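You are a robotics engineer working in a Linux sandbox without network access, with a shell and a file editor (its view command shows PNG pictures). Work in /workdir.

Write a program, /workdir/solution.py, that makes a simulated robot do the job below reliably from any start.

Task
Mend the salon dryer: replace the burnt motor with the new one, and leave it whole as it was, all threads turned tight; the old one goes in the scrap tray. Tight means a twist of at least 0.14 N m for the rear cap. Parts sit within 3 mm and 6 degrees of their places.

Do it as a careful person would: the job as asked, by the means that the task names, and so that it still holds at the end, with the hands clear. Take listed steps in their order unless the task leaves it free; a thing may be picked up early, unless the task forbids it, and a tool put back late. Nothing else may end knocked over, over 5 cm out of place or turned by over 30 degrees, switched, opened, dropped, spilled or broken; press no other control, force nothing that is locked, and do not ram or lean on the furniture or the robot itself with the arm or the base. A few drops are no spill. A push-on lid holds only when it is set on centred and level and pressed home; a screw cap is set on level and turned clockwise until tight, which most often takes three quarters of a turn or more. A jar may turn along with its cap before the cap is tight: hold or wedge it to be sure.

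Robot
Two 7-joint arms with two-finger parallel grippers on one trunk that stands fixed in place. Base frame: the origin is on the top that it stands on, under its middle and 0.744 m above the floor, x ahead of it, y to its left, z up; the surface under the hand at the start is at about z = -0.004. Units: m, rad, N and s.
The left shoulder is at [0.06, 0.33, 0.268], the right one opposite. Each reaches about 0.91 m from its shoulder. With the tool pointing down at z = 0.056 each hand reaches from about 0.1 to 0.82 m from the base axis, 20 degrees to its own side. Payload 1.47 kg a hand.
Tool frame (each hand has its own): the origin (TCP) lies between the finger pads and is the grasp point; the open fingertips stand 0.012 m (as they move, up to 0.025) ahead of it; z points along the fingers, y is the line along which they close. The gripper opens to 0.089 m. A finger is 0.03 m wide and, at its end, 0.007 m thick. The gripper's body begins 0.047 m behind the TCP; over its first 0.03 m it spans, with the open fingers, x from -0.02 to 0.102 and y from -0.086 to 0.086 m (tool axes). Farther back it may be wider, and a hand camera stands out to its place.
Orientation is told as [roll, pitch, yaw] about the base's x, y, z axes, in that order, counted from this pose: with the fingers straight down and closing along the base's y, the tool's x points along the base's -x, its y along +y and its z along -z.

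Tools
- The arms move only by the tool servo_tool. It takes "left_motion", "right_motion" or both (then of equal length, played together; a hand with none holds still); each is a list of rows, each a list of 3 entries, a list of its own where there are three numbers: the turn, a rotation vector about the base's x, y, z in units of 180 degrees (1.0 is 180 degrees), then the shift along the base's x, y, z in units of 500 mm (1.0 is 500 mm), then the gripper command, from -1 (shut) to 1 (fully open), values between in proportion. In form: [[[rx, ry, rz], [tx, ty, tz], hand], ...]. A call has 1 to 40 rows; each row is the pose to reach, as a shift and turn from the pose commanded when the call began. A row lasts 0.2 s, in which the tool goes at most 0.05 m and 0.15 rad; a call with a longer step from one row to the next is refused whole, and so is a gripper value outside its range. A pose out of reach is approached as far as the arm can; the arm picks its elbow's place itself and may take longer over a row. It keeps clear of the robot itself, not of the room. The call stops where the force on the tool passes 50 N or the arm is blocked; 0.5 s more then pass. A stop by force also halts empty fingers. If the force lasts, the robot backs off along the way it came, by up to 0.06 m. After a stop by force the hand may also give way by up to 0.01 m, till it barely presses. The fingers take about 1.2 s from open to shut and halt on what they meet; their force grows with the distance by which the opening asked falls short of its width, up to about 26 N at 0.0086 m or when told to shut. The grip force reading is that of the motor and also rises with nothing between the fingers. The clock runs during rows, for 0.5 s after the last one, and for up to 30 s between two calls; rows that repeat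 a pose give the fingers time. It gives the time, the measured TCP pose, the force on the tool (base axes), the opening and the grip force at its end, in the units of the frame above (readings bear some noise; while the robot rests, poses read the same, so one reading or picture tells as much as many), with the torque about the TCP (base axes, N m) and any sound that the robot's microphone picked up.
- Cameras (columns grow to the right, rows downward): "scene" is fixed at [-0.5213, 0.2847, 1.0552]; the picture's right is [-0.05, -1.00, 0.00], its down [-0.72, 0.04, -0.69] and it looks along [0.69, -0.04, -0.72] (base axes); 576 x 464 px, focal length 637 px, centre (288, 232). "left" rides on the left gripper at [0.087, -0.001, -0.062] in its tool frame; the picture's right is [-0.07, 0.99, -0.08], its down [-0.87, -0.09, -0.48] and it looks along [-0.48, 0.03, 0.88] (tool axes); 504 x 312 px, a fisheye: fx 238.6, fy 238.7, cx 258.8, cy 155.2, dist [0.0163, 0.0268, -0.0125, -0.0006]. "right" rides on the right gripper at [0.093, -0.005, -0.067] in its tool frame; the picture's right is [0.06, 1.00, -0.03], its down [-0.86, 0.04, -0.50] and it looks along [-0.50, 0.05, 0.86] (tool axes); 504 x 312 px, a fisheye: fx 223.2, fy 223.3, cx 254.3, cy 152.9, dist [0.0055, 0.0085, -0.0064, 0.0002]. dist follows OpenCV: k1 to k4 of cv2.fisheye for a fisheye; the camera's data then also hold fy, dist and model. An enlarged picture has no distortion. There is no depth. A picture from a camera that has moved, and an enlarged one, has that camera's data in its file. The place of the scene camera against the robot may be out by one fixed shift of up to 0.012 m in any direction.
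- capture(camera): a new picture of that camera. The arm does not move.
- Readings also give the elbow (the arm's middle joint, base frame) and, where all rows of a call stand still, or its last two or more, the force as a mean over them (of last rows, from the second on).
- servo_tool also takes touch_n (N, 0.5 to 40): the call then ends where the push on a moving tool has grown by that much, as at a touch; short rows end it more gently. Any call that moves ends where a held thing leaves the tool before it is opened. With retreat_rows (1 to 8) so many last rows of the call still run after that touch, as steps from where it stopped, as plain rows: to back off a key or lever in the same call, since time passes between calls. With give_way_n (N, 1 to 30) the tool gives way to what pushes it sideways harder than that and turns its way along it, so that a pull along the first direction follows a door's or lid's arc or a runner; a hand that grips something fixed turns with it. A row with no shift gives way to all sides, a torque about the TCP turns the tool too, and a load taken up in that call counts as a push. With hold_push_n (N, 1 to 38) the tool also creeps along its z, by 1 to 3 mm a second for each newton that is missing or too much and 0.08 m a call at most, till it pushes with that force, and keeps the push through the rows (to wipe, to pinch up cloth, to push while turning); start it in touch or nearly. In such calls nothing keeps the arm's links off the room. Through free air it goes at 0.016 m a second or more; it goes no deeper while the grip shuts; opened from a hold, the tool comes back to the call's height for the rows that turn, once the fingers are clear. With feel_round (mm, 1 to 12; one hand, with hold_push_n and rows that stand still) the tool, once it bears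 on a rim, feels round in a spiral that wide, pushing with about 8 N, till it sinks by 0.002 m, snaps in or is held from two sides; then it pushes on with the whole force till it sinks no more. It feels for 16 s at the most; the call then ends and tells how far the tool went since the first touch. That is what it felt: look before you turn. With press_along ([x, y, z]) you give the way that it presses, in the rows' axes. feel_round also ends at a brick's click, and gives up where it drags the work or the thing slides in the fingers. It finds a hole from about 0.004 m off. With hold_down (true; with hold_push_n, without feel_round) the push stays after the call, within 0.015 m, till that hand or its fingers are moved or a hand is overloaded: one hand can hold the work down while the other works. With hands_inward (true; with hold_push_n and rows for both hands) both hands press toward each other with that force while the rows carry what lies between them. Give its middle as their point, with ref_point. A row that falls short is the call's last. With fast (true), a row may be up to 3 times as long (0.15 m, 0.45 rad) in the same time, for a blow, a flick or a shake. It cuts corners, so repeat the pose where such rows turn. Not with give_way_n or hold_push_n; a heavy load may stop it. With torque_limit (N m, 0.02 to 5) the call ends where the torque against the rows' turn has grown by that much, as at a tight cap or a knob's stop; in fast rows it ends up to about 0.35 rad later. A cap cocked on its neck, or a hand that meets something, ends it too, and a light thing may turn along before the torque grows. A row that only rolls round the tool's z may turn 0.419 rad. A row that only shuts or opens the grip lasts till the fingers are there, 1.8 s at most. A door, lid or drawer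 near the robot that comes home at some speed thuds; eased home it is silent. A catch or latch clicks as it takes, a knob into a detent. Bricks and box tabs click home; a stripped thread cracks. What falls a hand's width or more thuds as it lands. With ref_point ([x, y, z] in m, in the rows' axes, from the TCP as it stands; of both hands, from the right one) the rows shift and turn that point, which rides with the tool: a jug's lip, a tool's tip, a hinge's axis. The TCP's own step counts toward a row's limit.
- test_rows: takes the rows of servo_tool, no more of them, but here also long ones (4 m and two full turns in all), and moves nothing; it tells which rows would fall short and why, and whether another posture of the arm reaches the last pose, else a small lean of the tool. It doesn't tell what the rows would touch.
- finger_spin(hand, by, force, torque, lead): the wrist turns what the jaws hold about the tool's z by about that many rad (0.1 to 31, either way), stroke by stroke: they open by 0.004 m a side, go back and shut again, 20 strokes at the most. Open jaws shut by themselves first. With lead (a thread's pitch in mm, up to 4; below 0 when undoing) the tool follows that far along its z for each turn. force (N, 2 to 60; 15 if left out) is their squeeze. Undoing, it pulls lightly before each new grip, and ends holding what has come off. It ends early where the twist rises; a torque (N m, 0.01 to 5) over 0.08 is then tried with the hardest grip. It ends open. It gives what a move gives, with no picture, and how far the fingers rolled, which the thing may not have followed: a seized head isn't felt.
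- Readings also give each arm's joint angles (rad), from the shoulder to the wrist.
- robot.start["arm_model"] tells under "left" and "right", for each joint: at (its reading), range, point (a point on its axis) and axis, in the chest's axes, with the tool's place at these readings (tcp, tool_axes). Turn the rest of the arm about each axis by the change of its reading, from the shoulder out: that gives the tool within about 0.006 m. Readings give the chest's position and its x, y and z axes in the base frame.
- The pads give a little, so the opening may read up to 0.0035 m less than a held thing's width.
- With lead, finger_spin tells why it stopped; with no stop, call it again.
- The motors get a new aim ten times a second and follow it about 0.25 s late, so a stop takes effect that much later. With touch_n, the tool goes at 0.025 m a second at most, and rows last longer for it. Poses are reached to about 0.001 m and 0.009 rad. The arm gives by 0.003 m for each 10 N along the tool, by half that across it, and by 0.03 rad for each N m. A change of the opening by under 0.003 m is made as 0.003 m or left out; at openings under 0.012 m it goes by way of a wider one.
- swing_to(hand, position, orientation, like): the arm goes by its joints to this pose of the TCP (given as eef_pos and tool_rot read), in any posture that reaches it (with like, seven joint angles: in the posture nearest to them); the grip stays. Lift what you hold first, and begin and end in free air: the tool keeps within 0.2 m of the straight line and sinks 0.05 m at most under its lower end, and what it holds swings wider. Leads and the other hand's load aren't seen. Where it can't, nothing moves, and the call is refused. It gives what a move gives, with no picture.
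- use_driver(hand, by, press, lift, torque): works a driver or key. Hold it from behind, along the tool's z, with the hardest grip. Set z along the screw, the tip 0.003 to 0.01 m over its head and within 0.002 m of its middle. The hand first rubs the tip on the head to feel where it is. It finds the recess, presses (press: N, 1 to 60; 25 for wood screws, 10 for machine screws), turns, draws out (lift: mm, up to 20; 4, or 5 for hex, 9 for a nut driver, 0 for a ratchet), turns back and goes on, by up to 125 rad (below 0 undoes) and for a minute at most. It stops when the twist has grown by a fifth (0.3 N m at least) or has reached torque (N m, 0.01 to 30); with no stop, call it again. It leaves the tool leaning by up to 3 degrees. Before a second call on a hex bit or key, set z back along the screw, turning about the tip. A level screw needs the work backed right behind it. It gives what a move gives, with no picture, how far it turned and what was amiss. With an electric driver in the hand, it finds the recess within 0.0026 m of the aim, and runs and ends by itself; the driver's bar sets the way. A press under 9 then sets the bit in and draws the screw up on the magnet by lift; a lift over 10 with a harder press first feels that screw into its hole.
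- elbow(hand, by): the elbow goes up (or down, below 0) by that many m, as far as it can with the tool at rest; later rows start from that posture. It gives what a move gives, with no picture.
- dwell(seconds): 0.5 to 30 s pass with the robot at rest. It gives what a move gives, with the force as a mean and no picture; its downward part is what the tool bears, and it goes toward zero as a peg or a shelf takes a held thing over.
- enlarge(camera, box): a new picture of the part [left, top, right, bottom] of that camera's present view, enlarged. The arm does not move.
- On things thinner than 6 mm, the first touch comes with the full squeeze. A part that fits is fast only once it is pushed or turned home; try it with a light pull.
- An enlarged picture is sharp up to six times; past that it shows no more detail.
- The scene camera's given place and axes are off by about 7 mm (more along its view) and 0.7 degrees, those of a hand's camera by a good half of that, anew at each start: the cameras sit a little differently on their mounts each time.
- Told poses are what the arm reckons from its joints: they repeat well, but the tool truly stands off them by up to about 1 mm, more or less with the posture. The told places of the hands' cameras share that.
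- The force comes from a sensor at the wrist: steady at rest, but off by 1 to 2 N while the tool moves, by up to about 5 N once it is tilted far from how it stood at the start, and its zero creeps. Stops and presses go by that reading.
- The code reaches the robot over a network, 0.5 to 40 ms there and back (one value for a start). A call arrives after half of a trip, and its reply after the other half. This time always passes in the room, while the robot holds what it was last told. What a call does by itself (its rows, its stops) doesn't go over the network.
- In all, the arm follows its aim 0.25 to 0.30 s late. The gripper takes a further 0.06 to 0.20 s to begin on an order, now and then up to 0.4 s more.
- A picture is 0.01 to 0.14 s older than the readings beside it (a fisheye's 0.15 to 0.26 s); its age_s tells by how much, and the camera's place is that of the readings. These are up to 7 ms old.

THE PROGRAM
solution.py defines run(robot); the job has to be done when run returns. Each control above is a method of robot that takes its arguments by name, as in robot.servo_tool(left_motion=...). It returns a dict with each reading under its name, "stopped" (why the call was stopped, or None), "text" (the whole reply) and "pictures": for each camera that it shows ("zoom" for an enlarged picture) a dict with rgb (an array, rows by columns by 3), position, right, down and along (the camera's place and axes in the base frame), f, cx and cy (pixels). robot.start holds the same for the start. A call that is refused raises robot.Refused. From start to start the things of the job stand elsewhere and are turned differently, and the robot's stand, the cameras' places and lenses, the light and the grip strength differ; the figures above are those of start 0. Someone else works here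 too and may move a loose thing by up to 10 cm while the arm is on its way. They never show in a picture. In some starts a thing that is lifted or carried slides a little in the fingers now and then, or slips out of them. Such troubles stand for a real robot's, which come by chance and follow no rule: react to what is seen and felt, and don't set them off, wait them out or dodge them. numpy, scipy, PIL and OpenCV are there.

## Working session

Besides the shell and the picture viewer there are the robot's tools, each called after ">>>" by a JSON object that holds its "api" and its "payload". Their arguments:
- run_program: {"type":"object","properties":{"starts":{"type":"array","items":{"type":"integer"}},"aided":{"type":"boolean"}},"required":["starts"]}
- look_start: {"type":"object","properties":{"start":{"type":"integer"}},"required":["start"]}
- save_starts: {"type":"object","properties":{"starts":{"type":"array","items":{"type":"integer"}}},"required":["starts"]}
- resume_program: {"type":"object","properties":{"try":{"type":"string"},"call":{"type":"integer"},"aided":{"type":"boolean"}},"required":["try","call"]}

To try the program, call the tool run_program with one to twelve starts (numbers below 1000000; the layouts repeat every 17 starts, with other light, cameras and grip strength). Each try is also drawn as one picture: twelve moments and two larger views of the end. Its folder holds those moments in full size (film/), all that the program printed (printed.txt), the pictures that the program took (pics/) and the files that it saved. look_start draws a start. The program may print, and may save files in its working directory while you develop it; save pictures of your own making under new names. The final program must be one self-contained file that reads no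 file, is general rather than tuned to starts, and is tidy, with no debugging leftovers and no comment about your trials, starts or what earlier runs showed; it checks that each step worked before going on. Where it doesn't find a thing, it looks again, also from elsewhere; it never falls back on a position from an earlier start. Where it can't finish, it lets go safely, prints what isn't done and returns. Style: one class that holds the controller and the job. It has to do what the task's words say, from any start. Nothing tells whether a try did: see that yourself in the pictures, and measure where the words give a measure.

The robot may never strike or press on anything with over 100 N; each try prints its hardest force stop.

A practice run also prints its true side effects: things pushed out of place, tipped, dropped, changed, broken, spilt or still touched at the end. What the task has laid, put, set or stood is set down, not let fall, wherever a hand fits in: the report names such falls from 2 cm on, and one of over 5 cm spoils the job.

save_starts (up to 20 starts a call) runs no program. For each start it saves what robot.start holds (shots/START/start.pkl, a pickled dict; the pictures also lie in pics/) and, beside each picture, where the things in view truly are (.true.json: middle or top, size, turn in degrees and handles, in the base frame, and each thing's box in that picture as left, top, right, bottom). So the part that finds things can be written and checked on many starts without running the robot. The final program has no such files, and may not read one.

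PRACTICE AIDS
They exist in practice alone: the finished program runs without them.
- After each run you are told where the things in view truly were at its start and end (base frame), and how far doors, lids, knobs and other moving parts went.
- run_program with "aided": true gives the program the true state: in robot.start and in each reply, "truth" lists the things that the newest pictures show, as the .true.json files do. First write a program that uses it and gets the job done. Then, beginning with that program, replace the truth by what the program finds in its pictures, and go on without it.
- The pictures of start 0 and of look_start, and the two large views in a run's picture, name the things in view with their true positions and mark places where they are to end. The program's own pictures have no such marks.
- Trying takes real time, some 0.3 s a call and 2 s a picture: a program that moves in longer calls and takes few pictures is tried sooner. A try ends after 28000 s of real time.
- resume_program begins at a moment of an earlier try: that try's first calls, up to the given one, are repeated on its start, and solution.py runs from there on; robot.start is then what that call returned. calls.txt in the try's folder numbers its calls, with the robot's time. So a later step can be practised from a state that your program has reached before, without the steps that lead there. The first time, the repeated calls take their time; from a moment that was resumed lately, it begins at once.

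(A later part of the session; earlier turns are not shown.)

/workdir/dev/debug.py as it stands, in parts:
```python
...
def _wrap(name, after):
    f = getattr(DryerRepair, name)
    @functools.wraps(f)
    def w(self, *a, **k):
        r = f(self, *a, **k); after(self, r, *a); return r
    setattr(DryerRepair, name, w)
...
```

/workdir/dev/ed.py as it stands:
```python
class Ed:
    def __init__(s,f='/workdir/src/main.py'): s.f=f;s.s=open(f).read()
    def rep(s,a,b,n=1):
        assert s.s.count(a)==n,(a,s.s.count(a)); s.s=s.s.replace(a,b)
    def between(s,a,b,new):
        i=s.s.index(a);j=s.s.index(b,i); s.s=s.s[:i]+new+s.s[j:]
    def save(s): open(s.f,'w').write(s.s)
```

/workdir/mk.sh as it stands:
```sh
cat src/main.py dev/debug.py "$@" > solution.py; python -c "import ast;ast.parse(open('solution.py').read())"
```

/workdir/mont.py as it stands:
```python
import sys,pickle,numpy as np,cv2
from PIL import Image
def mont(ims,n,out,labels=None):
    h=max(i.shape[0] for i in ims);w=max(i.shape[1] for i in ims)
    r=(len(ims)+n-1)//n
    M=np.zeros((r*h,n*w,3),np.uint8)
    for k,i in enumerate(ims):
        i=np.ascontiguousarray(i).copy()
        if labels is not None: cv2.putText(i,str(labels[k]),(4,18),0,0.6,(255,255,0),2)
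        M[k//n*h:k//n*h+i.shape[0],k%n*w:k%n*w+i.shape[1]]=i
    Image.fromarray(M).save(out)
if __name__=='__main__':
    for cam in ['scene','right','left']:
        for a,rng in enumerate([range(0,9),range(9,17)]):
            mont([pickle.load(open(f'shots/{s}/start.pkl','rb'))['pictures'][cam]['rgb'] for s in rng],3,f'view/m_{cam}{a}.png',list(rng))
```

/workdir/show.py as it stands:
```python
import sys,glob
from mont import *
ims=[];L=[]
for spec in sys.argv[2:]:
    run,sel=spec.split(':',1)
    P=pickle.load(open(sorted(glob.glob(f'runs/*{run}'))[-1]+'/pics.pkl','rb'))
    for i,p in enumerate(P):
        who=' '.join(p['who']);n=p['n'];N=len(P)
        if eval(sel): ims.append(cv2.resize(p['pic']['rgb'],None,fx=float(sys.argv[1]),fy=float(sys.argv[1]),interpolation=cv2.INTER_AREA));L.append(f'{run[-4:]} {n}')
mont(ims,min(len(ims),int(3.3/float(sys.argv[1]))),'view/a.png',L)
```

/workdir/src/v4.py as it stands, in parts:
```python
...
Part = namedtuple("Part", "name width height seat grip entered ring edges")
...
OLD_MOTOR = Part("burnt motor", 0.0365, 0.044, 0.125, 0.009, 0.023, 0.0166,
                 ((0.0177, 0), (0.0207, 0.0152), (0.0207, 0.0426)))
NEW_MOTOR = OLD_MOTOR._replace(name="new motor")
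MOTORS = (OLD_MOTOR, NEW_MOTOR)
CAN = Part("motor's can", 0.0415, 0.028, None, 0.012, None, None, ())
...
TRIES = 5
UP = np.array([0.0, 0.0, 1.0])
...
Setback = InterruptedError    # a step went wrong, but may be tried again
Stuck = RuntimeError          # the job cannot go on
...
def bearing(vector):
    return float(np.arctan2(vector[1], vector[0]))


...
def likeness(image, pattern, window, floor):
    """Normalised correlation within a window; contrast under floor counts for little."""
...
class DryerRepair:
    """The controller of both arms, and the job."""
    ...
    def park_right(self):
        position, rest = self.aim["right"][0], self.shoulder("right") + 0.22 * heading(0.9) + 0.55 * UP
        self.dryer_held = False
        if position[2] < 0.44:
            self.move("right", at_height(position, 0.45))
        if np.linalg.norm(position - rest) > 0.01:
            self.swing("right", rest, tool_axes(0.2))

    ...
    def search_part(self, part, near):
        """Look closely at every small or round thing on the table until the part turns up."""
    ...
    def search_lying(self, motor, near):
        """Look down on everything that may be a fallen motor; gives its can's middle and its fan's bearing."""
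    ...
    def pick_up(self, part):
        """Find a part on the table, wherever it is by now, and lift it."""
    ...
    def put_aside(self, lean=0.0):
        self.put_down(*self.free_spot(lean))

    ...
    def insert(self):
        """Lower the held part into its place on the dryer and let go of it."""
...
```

View /workdir/view/a.png

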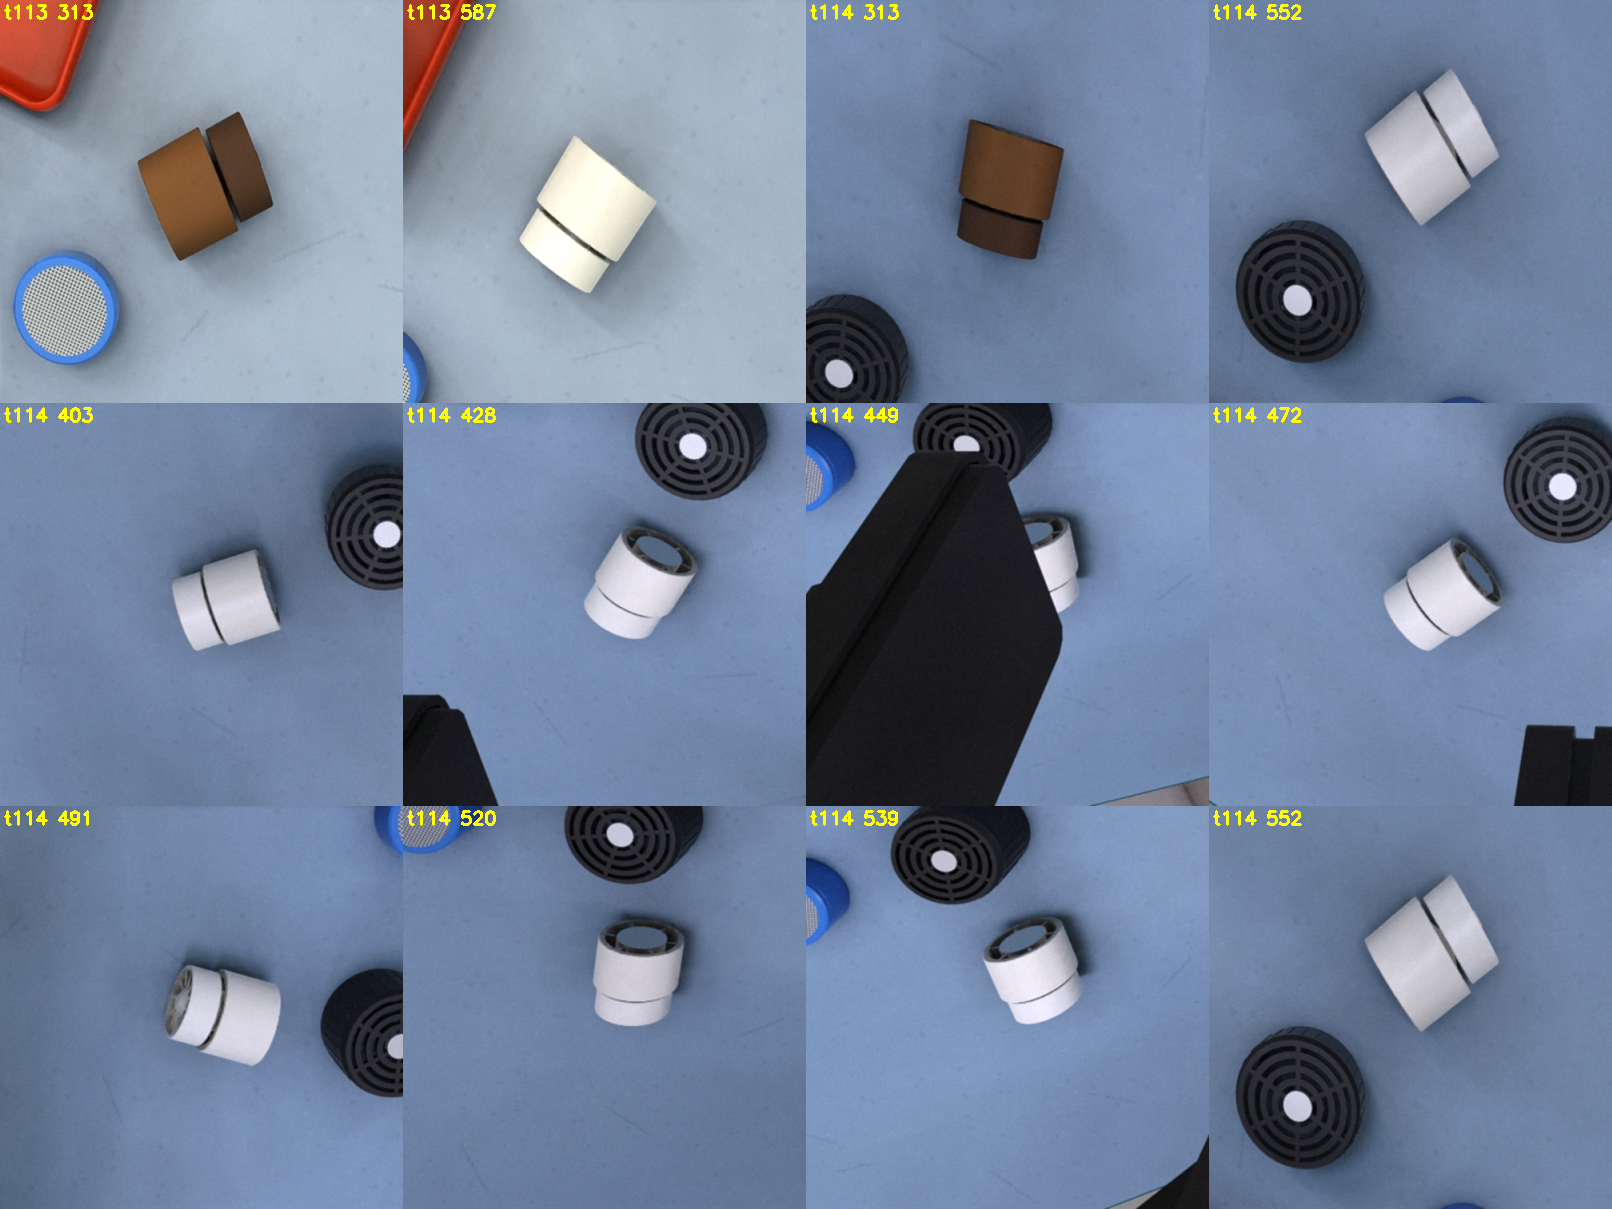

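```bash
cd /workdir && cat > /tmp/e.py <<'E'
import sys;sys.path.insert(0,'dev')
from ed import Ed
e=Ed()
e.rep('''NECK = Part("dryer's neck"''','''UPTURNED = {motor: motor._replace(width=CAN.width, ring=0.0178) for motor in MOTORS}     # on its fan
NECK = Part("dryer's neck"''')
e.rep('''    if part not in MOTORS:
        return likeness(image, 1.0 * (r > part.ring), r < window, 0.1)
''','''    if part in UPTURNED.values():
        return np.maximum(likeness(image, 1.0 * ((r < 0.012) | (r > part.ring)), r < 0.02, 0.1), 0) ** 2
    if part not in MOTORS:
        return likeness(image, 1.0 * (r > part.ring), r < window, 0.1)
''')
e.rep('''    return part in MOTORS and (red > 1.45 * blue) != (part is OLD_MOTOR)
''','''    ruled_out = NEW_MOTOR if red > 1.45 * blue else OLD_MOTOR
    return part in (ruled_out, UPTURNED[ruled_out])
''')
e.rep('''    def search_part(self, part, near):
        """Look closely at every small or round thing on the table until the part turns up."""
''','''    def search_standing(self, part, near):
        """Look closely at every small or round thing on the table; gives the part's top, or None."""
''')
e.rep('''        if part not in MOTORS:
            raise Stuck(f"the {part.name} is not to be seen standing on the table")
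        return self.stand_up(part, *self.search_lying(part, near))
''','''        return None
''')
e.rep('''"""Look down on everything that may be a fallen motor; gives its can's middle and its fan's bearing."""''',
'''"""Look down on everything that may be a fallen motor; gives what find_lying does."""''')
e.rep('''        raise Stuck(f"the {motor.name} is not to be seen on the table")
''','''        return None
''')
e.rep('''guess = self.search_part(part, near) if top is None else top''','''guess = self.retrieve(part, near) if top is None else top''')
e.rep('''    def stand_up(self, motor, can, fan):
''','''    def retrieve(self, part, near):
        """Search the table for a part, and stand a fallen motor on its foot; gives the part's top."""
        for _ in range(TRIES):
            top = self.search_standing(part, near)
            if top is not None:
                return top
            if part not in MOTORS:
                break
            lying = self.search_lying(part, near)
            if lying:
                return self.stand_up(part, *lying)
            self.pick_up(UPTURNED[part])
            self.put_aside(-TIP_UP)         # lays it on its side
            near = self.places.pop(UPTURNED[part])
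        raise Stuck(f"the {part.name} is not to be found on the table")

    def stand_up(self, motor, can, fan):
''')
e.save()
E
python /tmp/e.py
cat > dev/x_flip.py <<'E'

def flip(self, part):
    global TIP_UP
    self.held = part._replace(height=0.036)
    self.put_aside(min(self.held_lean, 0) * 0 + max(self.held_lean, -0.05) - 1.25)
    self.on_dryer.discard(part)
    self.places.pop(part, None)
    near = self.places.pop(part._replace(height=0.036))
    lying = self.search_lying(part, near)
    if not lying: raise Setback('flip failed')
    keep, TIP_UP = TIP_UP, 1.42
    rf = self.reach_for
    self.reach_for = lambda t, g, leans, *a: rf(t, g, (0.3,) if len(leans) > 1 else leans, *a)
    try: self.places[part] = self.stand_up(part, lying[0], lying[1] + np.pi)
    finally: TIP_UP = keep; del self.reach_for
    raise Setback('flipped on purpose')
DONE = set()
def _after(s, r, p):
    if p in MOTORS and p not in DONE:
        DONE.add(p); s.park_right(); flip(s, p)
_pd = DryerRepair.put_down
DryerRepair.put_down = lambda s, spot, axes: _pd(s, spot + (0.016 * UP if TIP_UP > 1 else 0), axes)
_wrap('take_off', lambda s, r, p: r and _after(s, r, p))
_wrap('pick_up', _after)
E
sh mk.sh dev/x_flip.py
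```

```text
(no output)
```

>>> {"api": "run_program", "payload": {"starts": [142,143,144,145], "aided": true}}

```text
start 142: the program ran to its end; ended at 756 s after 712 calls; force stops 1, the hardest at 90 N; side effects: none; picture: runs/040_start142/film.png
truly, at the start (base frame, m): new motor middle [0.036, 0.107, 0.012], turned 162.0 degrees; lint filter middle [0.323, 0.16, 0.107], turned -129.0 degrees; rear cap middle [0.323, 0.16, 0.106], turned -129.0 degrees; scrap top [0.267, 0.302, -0.005], turned -119.0 degrees; leaflet middle [0.454, -0.052, 0.128], turned -109.0 degrees; salon dryer middle [0.275, 0.101, 0.046], turned -129.0 degrees; scrap tray middle [0.267, 0.302, 0.004], turned -119.0 degrees
truly, at the end (base frame, m): new motor middle [0.036, 0.107, 0.012], turned 162.0 degrees; lint filter middle [0.52, 0.252, 0.001], turned 166.0 degrees; rear cap middle [0.419, 0.26, 0.008], turned -140.0 degrees; burnt motor middle [0.414, 0.362, 0.012], turned -73.0 degrees; scrap top [0.267, 0.302, -0.005], turned -119.0 degrees; salon dryer middle [0.275, 0.101, 0.046], turned -129.0 degrees; leaflet middle [0.454, -0.052, 0.128], turned -109.0 degrees
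Setback: flipped on purpose
Setback: stopped (left hand): the force on the tool passed its limit at 90 N (the readings are from after the stop); the commanded pose is now the measured one
Stopped: the burnt motor is not to be found on the table. Not done: put the burnt motor in the scrap tray; fit the new motor; fit the lint filter; screw the rear cap tight; look over the work.

start 143: the program ran to its end; ended at 950 s after 743 calls; force stops 0; side effects: none; picture: runs/040_start143/film.png
truly, at the start (base frame, m): new motor middle [0.327, 0.182, 0.016], turned 70.0 degrees; lint filter middle [0.291, 0.073, 0.117], turned -132.0 degrees; rear cap middle [0.291, 0.073, 0.116], turned 36.0 degrees; scrap top [0.442, 0.25, -0.002], turned -133.0 degrees; leaflet middle [0.507, -0.035, 0.13], turned -139.0 degrees; scrap tray middle [0.442, 0.25, 0.006], turned -133.0 degrees; salon dryer middle [0.237, 0.013, 0.052], turned -132.0 degrees
truly, at the end (base frame, m): lint filter middle [0.291, 0.073, 0.117], turned -63.0 degrees; rear cap middle [0.291, 0.073, 0.115], turned 169.0 degrees; burnt motor middle [0.443, 0.254, 0.02], turned 171.0 degrees; scrap top [0.442, 0.25, -0.002], turned -133.0 degrees; salon dryer middle [0.237, 0.013, 0.052], turned -132.0 degrees; leaflet middle [0.507, -0.035, 0.13], turned -139.0 degrees; scrap tray middle [0.442, 0.25, 0.006], turned -133.0 degrees
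Setback: the left hand finds no way down to the table there
Setback: stopped in row 5 (left hand): the held thing left the tool; the commanded pose is now the measured one
Setback: the left hand finds no way down to the table there
The dryer is mended.

start 144: the program ran to its end; ended at 1520 s after 1496 calls; force stops 0; side effects: none; picture: runs/040_start144/film.png
truly, at the start (base frame, m): new motor middle [0.197, 0.164, 0.017], turned -65.0 degrees; lint filter middle [0.314, 0.082, 0.111], turned -133.0 degrees; rear cap middle [0.314, 0.082, 0.11], turned -133.0 degrees; scrap top [0.389, 0.249, 0.0], turned -116.0 degrees; leaflet middle [0.541, -0.043, 0.133], turned -124.0 degrees; scrap tray middle [0.389, 0.249, 0.009], turned -116.0 degrees; salon dryer middle [0.262, 0.027, 0.051], turned -133.0 degrees
truly, at the end (base frame, m): new motor middle [0.264, 0.202, 0.017], turned -154.0 degrees; lint filter middle [0.299, 0.364, 0.006], turned -174.0 degrees; rear cap middle [0.531, 0.247, 0.013], turned -136.0 degrees; burnt motor middle [0.391, 0.248, 0.022], turned -151.0 degrees; scrap top [0.389, 0.249, 0.0], turned -116.0 degrees
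Setback: stopped in row 5 (left hand): the held thing left the tool; the commanded pose is now the measured one
Setback: flipped on purpose
Setback: the fingers did not close on the motor's can
Setback: the fingers did not close on the motor's can
Setback: the fingers did not close on the motor's can
Setback: the fingers did not close on the motor's can
Stopped: the fingers did not close on the motor's can. Not done: fit the new motor; fit the lint filter; screw the rear cap tight; look over the work.

start 145: the program ran to its end; ended at 1667 s after 1432 calls; force stops 1, the hardest at 140 N; side effects: none; picture: runs/040_start145/film.png
truly, at the start (base frame, m): new motor middle [0.115, -0.006, 0.019], turned -85.0 degrees; lint filter middle [0.313, 0.145, 0.12], turned -96.0 degrees; rear cap middle [0.313, 0.145, 0.118], turned -96.0 degrees; scrap top [0.296, 0.278, 0.001], turned -126.0 degrees; scrap tray middle [0.296, 0.278, 0.009], turned -126.0 degrees; salon dryer middle [0.304, 0.064, 0.055], turned -96.0 degrees; leaflet middle [0.574, 0.199, 0.126], turned -113.0 degrees
truly, at the end (base frame, m): lint filter middle [0.313, 0.144, 0.12], turned -96.0 degrees; rear cap middle [0.313, 0.144, 0.118], turned 94.0 degrees; burnt motor middle [0.299, 0.282, 0.023], turned 141.0 degrees; scrap top [0.296, 0.278, 0.001], turned -126.0 degrees; salon dryer middle [0.304, 0.064, 0.055], turned -97.0 degrees; scrap tray middle [0.296, 0.278, 0.009], turned -126.0 degrees; leaflet middle [0.574, 0.199, 0.126], turned -113.0 degrees
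Setback: flipped on purpose
Setback: stopped (left hand): the force on the tool passed its limit at 140 N (the readings are from after the stop); the commanded pose is now the measured one
Setback: flipped on purpose
The dryer is mended.
```

```bash
cd /workdir && for r in 040_start142 040_start145; do echo == $r; grep -v "^SIGHT.*None" runs/$r/log.txt | grep -B14 -A6 "^Setback.*force on the tool" | cut -c1-270; done
```

```text
== 040_start142
  242 379.9 l swing<try_swing<go_to_lookout p[380.4 330.2 419.5] r[0.0, 0.302, 3.14] F[0.1, 0.6, -0.3] Tz-0.02 g0.0
  263 393.1 l swing<try_swing<go_to_lookout p[304.9 124.1 420.3] r[0.002, 0.304, 2.442] F[-0.2, 0.3, 0.4] Tz0.03 g0.0
  284 407.2 l swing<try_swing<go_to_lookout p[259.3 580.5 419.9] r[0.0, 0.299, -2.246] F[0.8, 0.3, -0.9] Tz0.04 g0.0
  305 420.9 l swing<try_swing<go_to_lookout p[190.8  37.6 419.7] r[0.002, 0.298, 1.995] F[-0.1, -0.2, 0.1] Tz0.02 g0.0
  326 433.7 l grip<lookouts<search_lying p[190.9  37.8 419.9] r[0.0, 0.298, 1.993] F[-0.3, 0.0, 0.6] Tz0.04 g0.0887
  327 436.1 l swing<try_swing<go_to_lookout p[365.9 425.  420.1] r[0.0, 0.298, -2.836] F[0.3, 0.1, -0.2] Tz0.02 g0.0887
   REFUSED swing_to it found no way there; nothing moved
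  331 439.4 l swing<try_swing<go_to_lookout p[361.2 219.1 419.6] r[0.002, 0.299, 2.793] F[-0.1, 0.7, 0.3] Tz0.0 g0.0887
   REFUSED swing_to it found no way there; nothing moved
  335 445.1 l swing<try_swing<search_lying p[301.5 675.6 350.3] r[-0.003, -0.002, 0.681] F[0.3, -0.3, -0.2] Tz0.03 g0.0887
  338 450.6 l swing<try_swing<go_to_lookout p[233.   60.3 419.8] r[0.002, 0.3, 2.141] F[-0.2, 0.3, 0.5] Tz0.03 g0.0887
   REFUSED swing_to it found no way there; nothing moved
  342 456.4 l swing<try_swing<search_lying p[575.9 208.5 349.8] r[0.003, 0.0, -0.529] F[0.3, -0.3, -0.1] Tz0.04 g0.0887
  345 460.1 l swing<try_swing<search_lying p[447.8 819.3 354.9] r[0.019, -0.049, 0.569] F[-0.2, -0.6, 1.1] Tz0.04 g0.0887 stops so far: 1, the hardest at 90 N stopped (left hand): the force on the tool passed its limit at 90 N (the readings are from after the stop); the
Setback: stopped (left hand): the force on the tool passed its limit at 90 N (the readings are from after the stop); the commanded pose is now the measured one
  346 464.0 l swing<try_swing<go_to_lookout p[365.7 424.3 420.3] r[0.0, 0.302, -2.845] F[0.2, 0.8, -0.5] Tz0.01 g0.0887 stops so far: 1, the hardest at 90 N
  349 465.8 l swing<try_swing<go_to_lookout p[366.1 423.9 419.6] r[0.0, 0.3, -2.843] F[0.2, 0.8, -0.2] Tz0.01 g0.0887 stops so far: 1, the hardest at 90 N
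  370 478.1 l swing<try_swing<go_to_lookout p[361.3 219.5 419.5] r[0.0, 0.298, 2.792] F[0.0, 0.5, 0.3] Tz0.01 g0.0887 stops so far: 1, the hardest at 90 N
  391 491.2 l swing<try_swing<go_to_lookout p[233.   60.9 420.1] r[0.0, 0.298, 2.143] F[-0.1, 0.4, 0.5] Tz0.03 g0.0887 stops so far: 1, the hardest at 90 N
  412 504.0 l grip<lookouts<search_standing p[233.   60.9 420. ] r[0.0, 0.298, 2.143] F[-0.1, 0.5, 0.4] Tz0.03 g0.0 stops so far: 1, the hardest at 90 N
  413 506.6 l swing<try_swing<go_to_lookout p[380.1 329.2 420.4] r[-0.002, 0.302, 3.142] F[0.0, 0.6, -0.2] Tz0.0 g0.0 stops so far: 1, the hardest at 90 N
== 040_start145
  344 465.4 l swing<try_swing<search_lying p[425.1 398.1 357.4] r[-0.004, 0.002, -0.092] F[-0.1, -0.7, 0.0] Tz0.01 g0.0887
  347 469.0 l grip<lookouts<search_lying p[425.  397.8 357.2] r[-0.004, 0.002, -0.094] F[-0.1, -0.8, -0.1] Tz0.01 g0.0
  348 472.9 l swing<try_swing<go_to_lookout p[380.3 329.6 420.3] r[0.002, 0.302, -3.14] F[0.2, -0.6, 0.4] Tz0.04 g0.0
  351 478.7 l swing<try_swing<search_lying p[373.6  -6.7 357.1] r[-0.002, -0.001, -1.106] F[0.0, -0.4, 0.5] Tz0.0 g0.0
  354 481.3 l swing<try_swing<search_lying p[359.6  92.  356.9] r[0.0, 0.0, -0.955] F[0.3, -1.0, 0.4] Tz0.0 g0.0
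  357 486.8 l swing<try_swing<go_to_lookout p[258.8 580.7 420. ] r[0.001, 0.3, -2.239] F[0.2, -0.6, 0.4] Tz0.05 g0.0
  360 493.0 l swing<try_swing<search_lying p[-112.7  195.3  357.1] r[0.0, 0.002, -2.714] F[0.2, -1.0, 0.2] Tz0.0 g0.0
  363 498.7 l swing<try_swing<go_to_lookout p[305.  123.8 420.2] r[0.005, 0.301, 2.445] F[-0.5, -0.8, 0.2] Tz0.03 g0.0
  366 504.6 l swing<try_swing<search_lying p[300.   14.8 357.6] r[0.004, 0.002, -1.199] F[-0.2, -0.4, 0.3] Tz0.01 g0.0
  369 507.5 l swing<try_swing<search_lying p[359.6 -19.4 357.2] r[0.0, 0.0, -1.15] F[-0.1, -0.4, -0.1] Tz0.0 g0.0
  372 513.2 l swing<try_swing<go_to_lookout p[190.7  38.6 420.4] r[0.002, 0.3, 1.993] F[-0.2, -0.4, -0.1] Tz0.0 g0.0
   REFUSED swing_to it found no way there; nothing moved
  376 519.4 l swing<try_swing<search_lying p[-41.5 527.8 357.5] r[-0.003, 0.002, 1.805] F[-0.1, -0.6, 0.0] Tz-0.01 g0.0
  379 522.7 l swing<try_swing<search_lying p[167.3 746.5 365. ] r[-0.004, 0.012, 1.038] F[-0.4, -3.0, 0.2] Tz-0.02 g0.0 stops so far: 1, the hardest at 140 N stopped (left hand): the force on the tool passed its limit at 140 N (the readings are from after the stop); the
Setback: stopped (left hand): the force on the tool passed its limit at 140 N (the readings are from after the stop); the commanded pose is now the measured one
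  380 523.9 l grip<recover<<module> p[166.1 746.7 365. ] r[-0.002, 0.014, 1.039] F[0.2, -0.6, 0.0] Tz-0.01 g0.016 stops so far: 1, the hardest at 140 N
  381 525.7 l grip<lookouts<search_tray p[166.1 746.7 364.9] r[-0.002, 0.014, 1.039] F[0.1, -0.6, 0.1] Tz-0.01 g0.0887 stops so far: 1, the hardest at 140 N
  382 529.7 l swing<try_swing<go_to_lookout p[365.1 424.1 420.2] r[-0.003, 0.299, -2.84] F[-0.1, -0.9, 0.0] Tz0.05 g0.0887 stops so far: 1, the hardest at 140 N
  385 531.5 l swing<try_swing<go_to_lookout p[365.2 424.5 420.1] r[-0.002, 0.298, -2.836] F[-0.1, -0.6, 0.3] Tz0.04 g0.0887 stops so far: 1, the hardest at 140 N
  406 543.9 l swing<try_swing<go_to_lookout p[360.7 219.7 419.9] r[0.0, 0.301, 2.791] F[-0.2, -0.7, 0.2] Tz0.03 g0.0887 stops so far: 1, the hardest at 140 N
  427 556.3 l swing<try_swing<go_to_lookout p[232.5  60.6 420.3] r[-0.002, 0.298, 2.136] F[0.2, -0.8, -0.4] Tz0.0 g0.0887 stops so far: 1, the hardest at 140 N
```

```bash
cd /workdir && for r in 040_start142 040_start144 040_start145; do echo == $r; grep -E "^(Setback|LYING|STOOD|PICKED|Stopped|SIGHT.*-> \[)" runs/$r/log.txt | cut -c1-200; done
```

```text
== 040_start142
SIGHT rear cap [0.3269 0.1523 0.1367] -> [0.3244 0.1489 0.1367] TRUE [0.323, 0.16, 0.106] top 0.123 tilt 0 yaw -129.0
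SIGHT burnt motor [0.3237 0.1598 0.12  ] -> [0.325  0.1618 0.12  ] TRUE [0.324, 0.161, 0.096] top 0.117 tilt 1 yaw -128.0
LYING (array([0.4249, 0.3333, 0.0105]), np.float64(1.8849555921538759)) TRUE [0.423, 0.341, 0.011] top 0.031 tilt 90 yaw -162.0
STOOD [0.4149 0.3603 0.0491] TRUE [0.414, 0.362, 0.012] top 0.033 tilt 180 yaw -73.0
Setback: flipped on purpose
Setback: stopped (left hand): the force on the tool passed its limit at 90 N (the readings are from after the stop); the commanded pose is now the measured one
LYING None TRUE [0.414, 0.362, 0.012] top 0.033 tilt 180 yaw -73.0
Stopped: the burnt motor is not to be found on the table. Not done: put the burnt motor in the scrap tray; fit the new motor; fit the lint filter; screw the rear cap tight; look over the work.
== 040_start144
SIGHT rear cap [0.3148 0.0843 0.1367] -> [0.3123 0.0802 0.1367] TRUE [0.314, 0.082, 0.11] top 0.127 tilt 0 yaw -133.0
SIGHT burnt motor [0.3141 0.0819 0.1242] -> [0.3168 0.0854 0.1242] TRUE [0.314, 0.083, 0.095] top 0.116 tilt 0 yaw -133.0
LYING (array([0.2738, 0.2043, 0.016 ]), np.float64(3.612831551628262)) TRUE [0.268, 0.201, 0.016] top 0.041 tilt 90 yaw 118.0
Setback: stopped in row 5 (left hand): the held thing left the tool; the commanded pose is now the measured one
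LYING None TRUE [0.231, 0.182, 0.017] top 0.038 tilt 180 yaw 32.0
SIGHT burnt motor [0.2308 0.1883 0.0384] -> [0.233  0.1799 0.0384] TRUE [0.231, 0.182, 0.017] top 0.038 tilt 180 yaw 32.0
SIGHT burnt motor [0.233  0.1799 0.0384] -> [0.2308 0.1811 0.0384] TRUE [0.231, 0.182, 0.017] top 0.038 tilt 180 yaw 32.0
SIGHT burnt motor [0.2268 0.1763 0.0384] -> [0.2297 0.1804 0.0384] TRUE [0.231, 0.182, 0.017] top 0.038 tilt 180 yaw 32.0
SIGHT burnt motor [0.2297 0.1804 0.0384] -> [0.231  0.1818 0.0384] TRUE [0.231, 0.182, 0.017] top 0.038 tilt 180 yaw 32.0
SIGHT burnt motor [0.231  0.1818 0.0384] -> [0.2314 0.1815 0.0384] TRUE [0.231, 0.182, 0.017] top 0.038 tilt 180 yaw 32.0
PICKED burnt motor [0.0015 0.     0.0102] 0.15 [0.231  0.1815 0.2061] TRUE [0.231, 0.183, 0.182] top 0.203 tilt 180 yaw 33.0
LYING (array([0.3998, 0.3883, 0.016 ]), np.float64(4.869468613064179)) TRUE [0.402, 0.381, 0.016] top 0.041 tilt 90 yaw -172.0
STOOD [0.2668 0.2043 0.0384] TRUE [0.242, 0.196, 0.017] top 0.038 tilt 0 yaw -151.0
SIGHT burnt motor [0.2668 0.2043 0.0384] -> [0.2427 0.195  0.0384] TRUE [0.242, 0.196, 0.017] top 0.038 tilt 0 yaw -151.0
SIGHT burnt motor [0.2427 0.195  0.0384] -> [0.2427 0.1956 0.0384] TRUE [0.242, 0.196, 0.017] top 0.038 tilt 0 yaw -151.0
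SIGHT burnt motor [0.2427 0.1956 0.0384] -> [0.2425 0.1959 0.0384] TRUE [0.242, 0.196, 0.017] top 0.038 tilt 0 yaw -151.0
PICKED burnt motor [ 0.0005 -0.      0.0089] 0.0 [0.2425 0.1957 0.2073] TRUE [0.243, 0.196, 0.186] top 0.207 tilt 0 yaw -151.0
SIGHT burnt motor [0.3908 0.2483 0.0424] -> [0.3917 0.2471 0.0424] TRUE [0.391, 0.248, 0.022] top 0.043 tilt 0 yaw -151.0
SIGHT new motor [0.2028 0.1603 0.0384] -> [0.1946 0.1574 0.0384] TRUE [0.194, 0.16, 0.017] top 0.038 tilt 0 yaw -70.0
SIGHT new motor [0.1946 0.1574 0.0384] -> [0.1935 0.1587 0.0384] TRUE [0.194, 0.16, 0.017] top 0.038 tilt 0 yaw -70.0
SIGHT new motor [0.1935 0.1587 0.0384] -> [0.194  0.1594 0.0384] TRUE [0.194, 0.16, 0.017] top 0.038 tilt 0 yaw -70.0
PICKED new motor [ 0.0003 -0.      0.009 ] 0.0 [0.1935 0.1595 0.2068] TRUE [0.193, 0.16, 0.185] top 0.207 tilt 0 yaw -70.0
LYING (array([0.2948, 0.2053, 0.016 ]), np.float64(3.6651914291880923)) TRUE [0.289, 0.201, 0.016] top 0.036 tilt 90 yaw -60.0
STOOD [0.2668 0.2043 0.0544] TRUE [0.264, 0.202, 0.017] top 0.038 tilt 180 yaw -154.0
Setback: flipped on purpose
LYING (array([0.1208, 0.4493, 0.016 ]), np.float64(2.356194490192345)) TRUE [0.264, 0.202, 0.017] top 0.038 tilt 180 yaw -154.0
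Setback: the fingers did not close on the motor's can
LYING (array([0.2208, 0.5573, 0.016 ]), np.float64(2.356194490192345)) TRUE [0.264, 0.202, 0.017] top 0.038 tilt 180 yaw -154.0
Setback: the fingers did not close on the motor's can
LYING (array([0.2218, 0.5573, 0.016 ]), np.float64(2.356194490192345)) TRUE [0.264, 0.202, 0.017] top 0.038 tilt 180 yaw -154.0
Setback: the fingers did not close on the motor's can
SIGHT new motor [0.2668 0.2003 0.0384] -> [0.2676 0.202  0.0384] TRUE [0.264, 0.202, 0.017] top 0.038 tilt 180 yaw -154.0
LYING (array([0.2218, 0.5583, 0.016 ]), np.float64(2.356194490192345)) TRUE [0.264, 0.202, 0.017] top 0.038 tilt 180 yaw -154.0
Setback: the fingers did not close on the motor's can
Stopped: the fingers did not close on the motor's can. Not done: fit the new motor; fit the lint filter; screw the rear cap tight; look over the work.
== 040_start145
SIGHT rear cap [0.3068 0.1443 0.1367] -> [0.3103 0.1457 0.1367] TRUE [0.313, 0.145, 0.118] top 0.137 tilt 0 yaw -96.0
SIGHT burnt motor [0.3124 0.1443 0.1329] -> [0.3131 0.1493 0.1329] TRUE [0.313, 0.145, 0.103] top 0.126 tilt 1 yaw -96.0
LYING (array([0.4658, 0.4153, 0.0185]), np.float64(1.7802358370342162)) TRUE [0.464, 0.424, 0.018] top 0.041 tilt 90 yaw -169.0
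STOOD [0.4588 0.4403 0.0582] TRUE [0.457, 0.446, 0.019] top 0.042 tilt 180 yaw -88.0
Setback: flipped on purpose
Setback: stopped (left hand): the force on the tool passed its limit at 140 N (the readings are from after the stop); the commanded pose is now the measured one
LYING None TRUE [0.457, 0.446, 0.019] top 0.042 tilt 180 yaw -88.0
SIGHT burnt motor [0.4588 0.4483 0.0422] -> [0.4571 0.4438 0.0422] TRUE [0.457, 0.446, 0.019] top 0.042 tilt 180 yaw -88.0
SIGHT burnt motor [0.4571 0.4438 0.0422] -> [0.4576 0.4456 0.0422] TRUE [0.457, 0.446, 0.019] top 0.042 tilt 180 yaw -88.0
SIGHT burnt motor [0.4576 0.4456 0.0422] -> [0.4573 0.4456 0.0422] TRUE [0.457, 0.446, 0.019] top 0.042 tilt 180 yaw -88.0
PICKED burnt motor [0.0001 0.     0.0091] 0.0 [0.4566 0.4456 0.2081] TRUE [0.457, 0.446, 0.186] top 0.208 tilt 180 yaw -88.0
LYING (array([0.3198, 0.4863, 0.0185]), np.float64(1.361356816555577)) TRUE [0.322, 0.494, 0.018] top 0.043 tilt 90 yaw -11.0
STOOD [0.4588 0.4403 0.0422] TRUE [0.456, 0.466, 0.019] top 0.042 tilt 0 yaw 176.0
SIGHT burnt motor [0.4588 0.4403 0.0422] -> [0.456  0.4652 0.0422] TRUE [0.456, 0.466, 0.019] top 0.042 tilt 0 yaw 176.0
SIGHT burnt motor [0.456  0.4652 0.0422] -> [0.4557 0.4652 0.0422] TRUE [0.456, 0.466, 0.019] top 0.042 tilt 0 yaw 176.0
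SIGHT burnt motor [0.4557 0.4652 0.0422] -> [0.4557 0.4649 0.0422] TRUE [0.456, 0.466, 0.019] top 0.042 tilt 0 yaw 176.0
PICKED burnt motor [ 0.    -0.     0.009] 0.0 [0.4549 0.4649 0.2085] TRUE [0.455, 0.465, 0.186] top 0.209 tilt 0 yaw 176.0
SIGHT burnt motor [0.2988 0.2823 0.0462] -> [0.2996 0.2818 0.0462] TRUE [0.299, 0.282, 0.023] top 0.046 tilt 0 yaw 141.0
SIGHT new motor [ 0.1228 -0.0037  0.0422] -> [ 0.1162 -0.0056  0.0422] TRUE [0.115, -0.006, 0.019] top 0.042 tilt 0 yaw -85.0
SIGHT new motor [ 0.1162 -0.0056  0.0422] -> [ 0.1151 -0.0063  0.0422] TRUE [0.115, -0.006, 0.019] top 0.042 tilt 0 yaw -85.0
SIGHT new motor [ 0.1151 -0.0063  0.0422] -> [ 0.1147 -0.0059  0.0422] TRUE [0.115, -0.006, 0.019] top 0.042 tilt 0 yaw -85.0
PICKED new motor [0.0005 0.     0.0089] 0.0 [ 0.115  -0.0057  0.2077] TRUE [0.115, -0.005, 0.185] top 0.208 tilt 0 yaw -85.0
LYING (array([0.4568, 0.4133, 0.0185]), np.float64(1.7802358370342162)) TRUE [0.456, 0.422, 0.018] top 0.046 tilt 90 yaw -168.0
STOOD [0.4588 0.4403 0.0582] TRUE [0.457, 0.444, 0.019] top 0.042 tilt 180 yaw 129.0
Setback: flipped on purpose
LYING None TRUE [0.457, 0.444, 0.019] top 0.042 tilt 180 yaw 129.0
SIGHT new motor [0.4588 0.4443 0.0422] -> [0.4575 0.4427 0.0422] TRUE [0.457, 0.444, 0.019] top 0.042 tilt 180 yaw 129.0
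SIGHT new motor [0.4575 0.4427 0.0422] -> [0.4575 0.4436 0.0422] TRUE [0.457, 0.444, 0.019] top 0.042 tilt 180 yaw 129.0
SIGHT new motor [0.4575 0.4436 0.0422] -> [0.4574 0.4434 0.0422] TRUE [0.457, 0.444, 0.019] top 0.042 tilt 180 yaw 129.0
PICKED new motor [-0.0004  0.      0.0091] 0.0 [0.4564 0.4434 0.208 ] TRUE [0.456, 0.444, 0.185] top 0.208 tilt 180 yaw 129.0
LYING (array([0.3098, 0.4953, 0.0185]), np.float64(1.3089969389957472)) TRUE [0.312, 0.503, 0.018] top 0.042 tilt 90 yaw 166.0
STOOD [0.4588 0.4403 0.0422] TRUE [0.454, 0.46, 0.019] top 0.042 tilt 0 yaw -67.0
SIGHT new motor [0.4588 0.4403 0.0422] -> [0.4548 0.4594 0.0422] TRUE [0.454, 0.46, 0.019] top 0.042 tilt 0 yaw -67.0
SIGHT new motor [0.4548 0.4594 0.0422] -> [0.4547 0.4596 0.0422] TRUE [0.454, 0.46, 0.019] top 0.042 tilt 0 yaw -67.0
SIGHT new motor [0.4547 0.4596 0.0422] -> [0.4551 0.4595 0.0422] TRUE [0.454, 0.46, 0.019] top 0.042 tilt 0 yaw -67.0
PICKED new motor [ 0.     -0.      0.0093] 0.0 [0.455  0.4591 0.2089] TRUE [0.455, 0.46, 0.186] top 0.209 tilt 0 yaw -67.0
SIGHT dryer's neck [0.3124 0.1443 0.109 ] -> [0.3128 0.145  0.109 ] 
SIGHT new motor [0.3124 0.1443 0.1249] -> [0.3126 0.1433 0.1249] TRUE [0.313, 0.144, 0.102] top 0.125 tilt 0 yaw -2.0
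SIGHT lint filter [0.3548 0.4123 0.0187] -> [0.3553 0.4121 0.0187] TRUE [0.355, 0.413, 0.008] top 0.018 tilt 0 yaw -175.0
SIGHT lint filter [0.3553 0.4121 0.0187] -> [0.3552 0.4119 0.0187] TRUE [0.355, 0.413, 0.008] top 0.018 tilt 0 yaw -175.0
PICKED lint filter [-0.0001  0.      0.0049] 0.0 [0.3545 0.4119 0.2118] TRUE [0.355, 0.412, 0.201] top 0.211 tilt 0 yaw -175.0
SIGHT new motor [0.3124 0.1443 0.1249] -> [0.3128 0.1436 0.1249] TRUE [0.313, 0.144, 0.102] top 0.125 tilt 0 yaw -2.0
SIGHT lint filter [0.3124 0.1443 0.13  ] -> [0.3124 0.1437 0.13  ] TRUE [0.313, 0.144, 0.12] top 0.131 tilt 0 yaw -96.0
SIGHT rear cap [0.4308 0.3443 0.034 ] -> [0.4313 0.3441 0.034 ] TRUE [0.431, 0.345, 0.015] top 0.034 tilt 0 yaw -82.0
SIGHT rear cap [0.4313 0.3441 0.034 ] -> [0.4311 0.3441 0.034 ] TRUE [0.431, 0.345, 0.015] top 0.034 tilt 0 yaw -82.0
PICKED rear cap [ 0.0001 -0.     -0.0021] 0.0 [0.4313 0.3441 0.2194] TRUE [0.431, 0.344, 0.201] top 0.219 tilt 0 yaw -82.0
SIGHT lint filter [0.3124 0.1443 0.13  ] -> [0.3127 0.1437 0.13  ] TRUE [0.313, 0.144, 0.12] top 0.131 tilt 0 yaw -96.0
SIGHT burnt motor [0.2988 0.2823 0.0462] -> [0.2995 0.282  0.0462] TRUE [0.299, 0.282, 0.023] top 0.046 tilt 0 yaw 141.0
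SIGHT rear cap [0.3124 0.1443 0.1368] -> [0.3133 0.1435 0.1368] TRUE [0.313, 0.144, 0.118] top 0.137 tilt 0 yaw 94.0
```

```bash
cd /workdir && python show.py 0.55 "040_start144:p['who'][-1]=='search_lying' and n>880" "040_start142:p['who'][-1]=='search_lying'" && cp view/a.png view/b.png && python show.py 1.0 "040_start142:i<1 or (p['who'][-1]=='lookouts' and 280<n<290)" "040_start145:i<1 or (p['who'][-1]=='lookouts' and 355<n<361)" "040_start144:i<1" "040_start142:len(p['args'])>0 and abs(p['args'][0][0]-0.414)<0.03 and abs(p['args'][0][1]-0.362)<0.03 and n>560"
```

```text
(no output)
```

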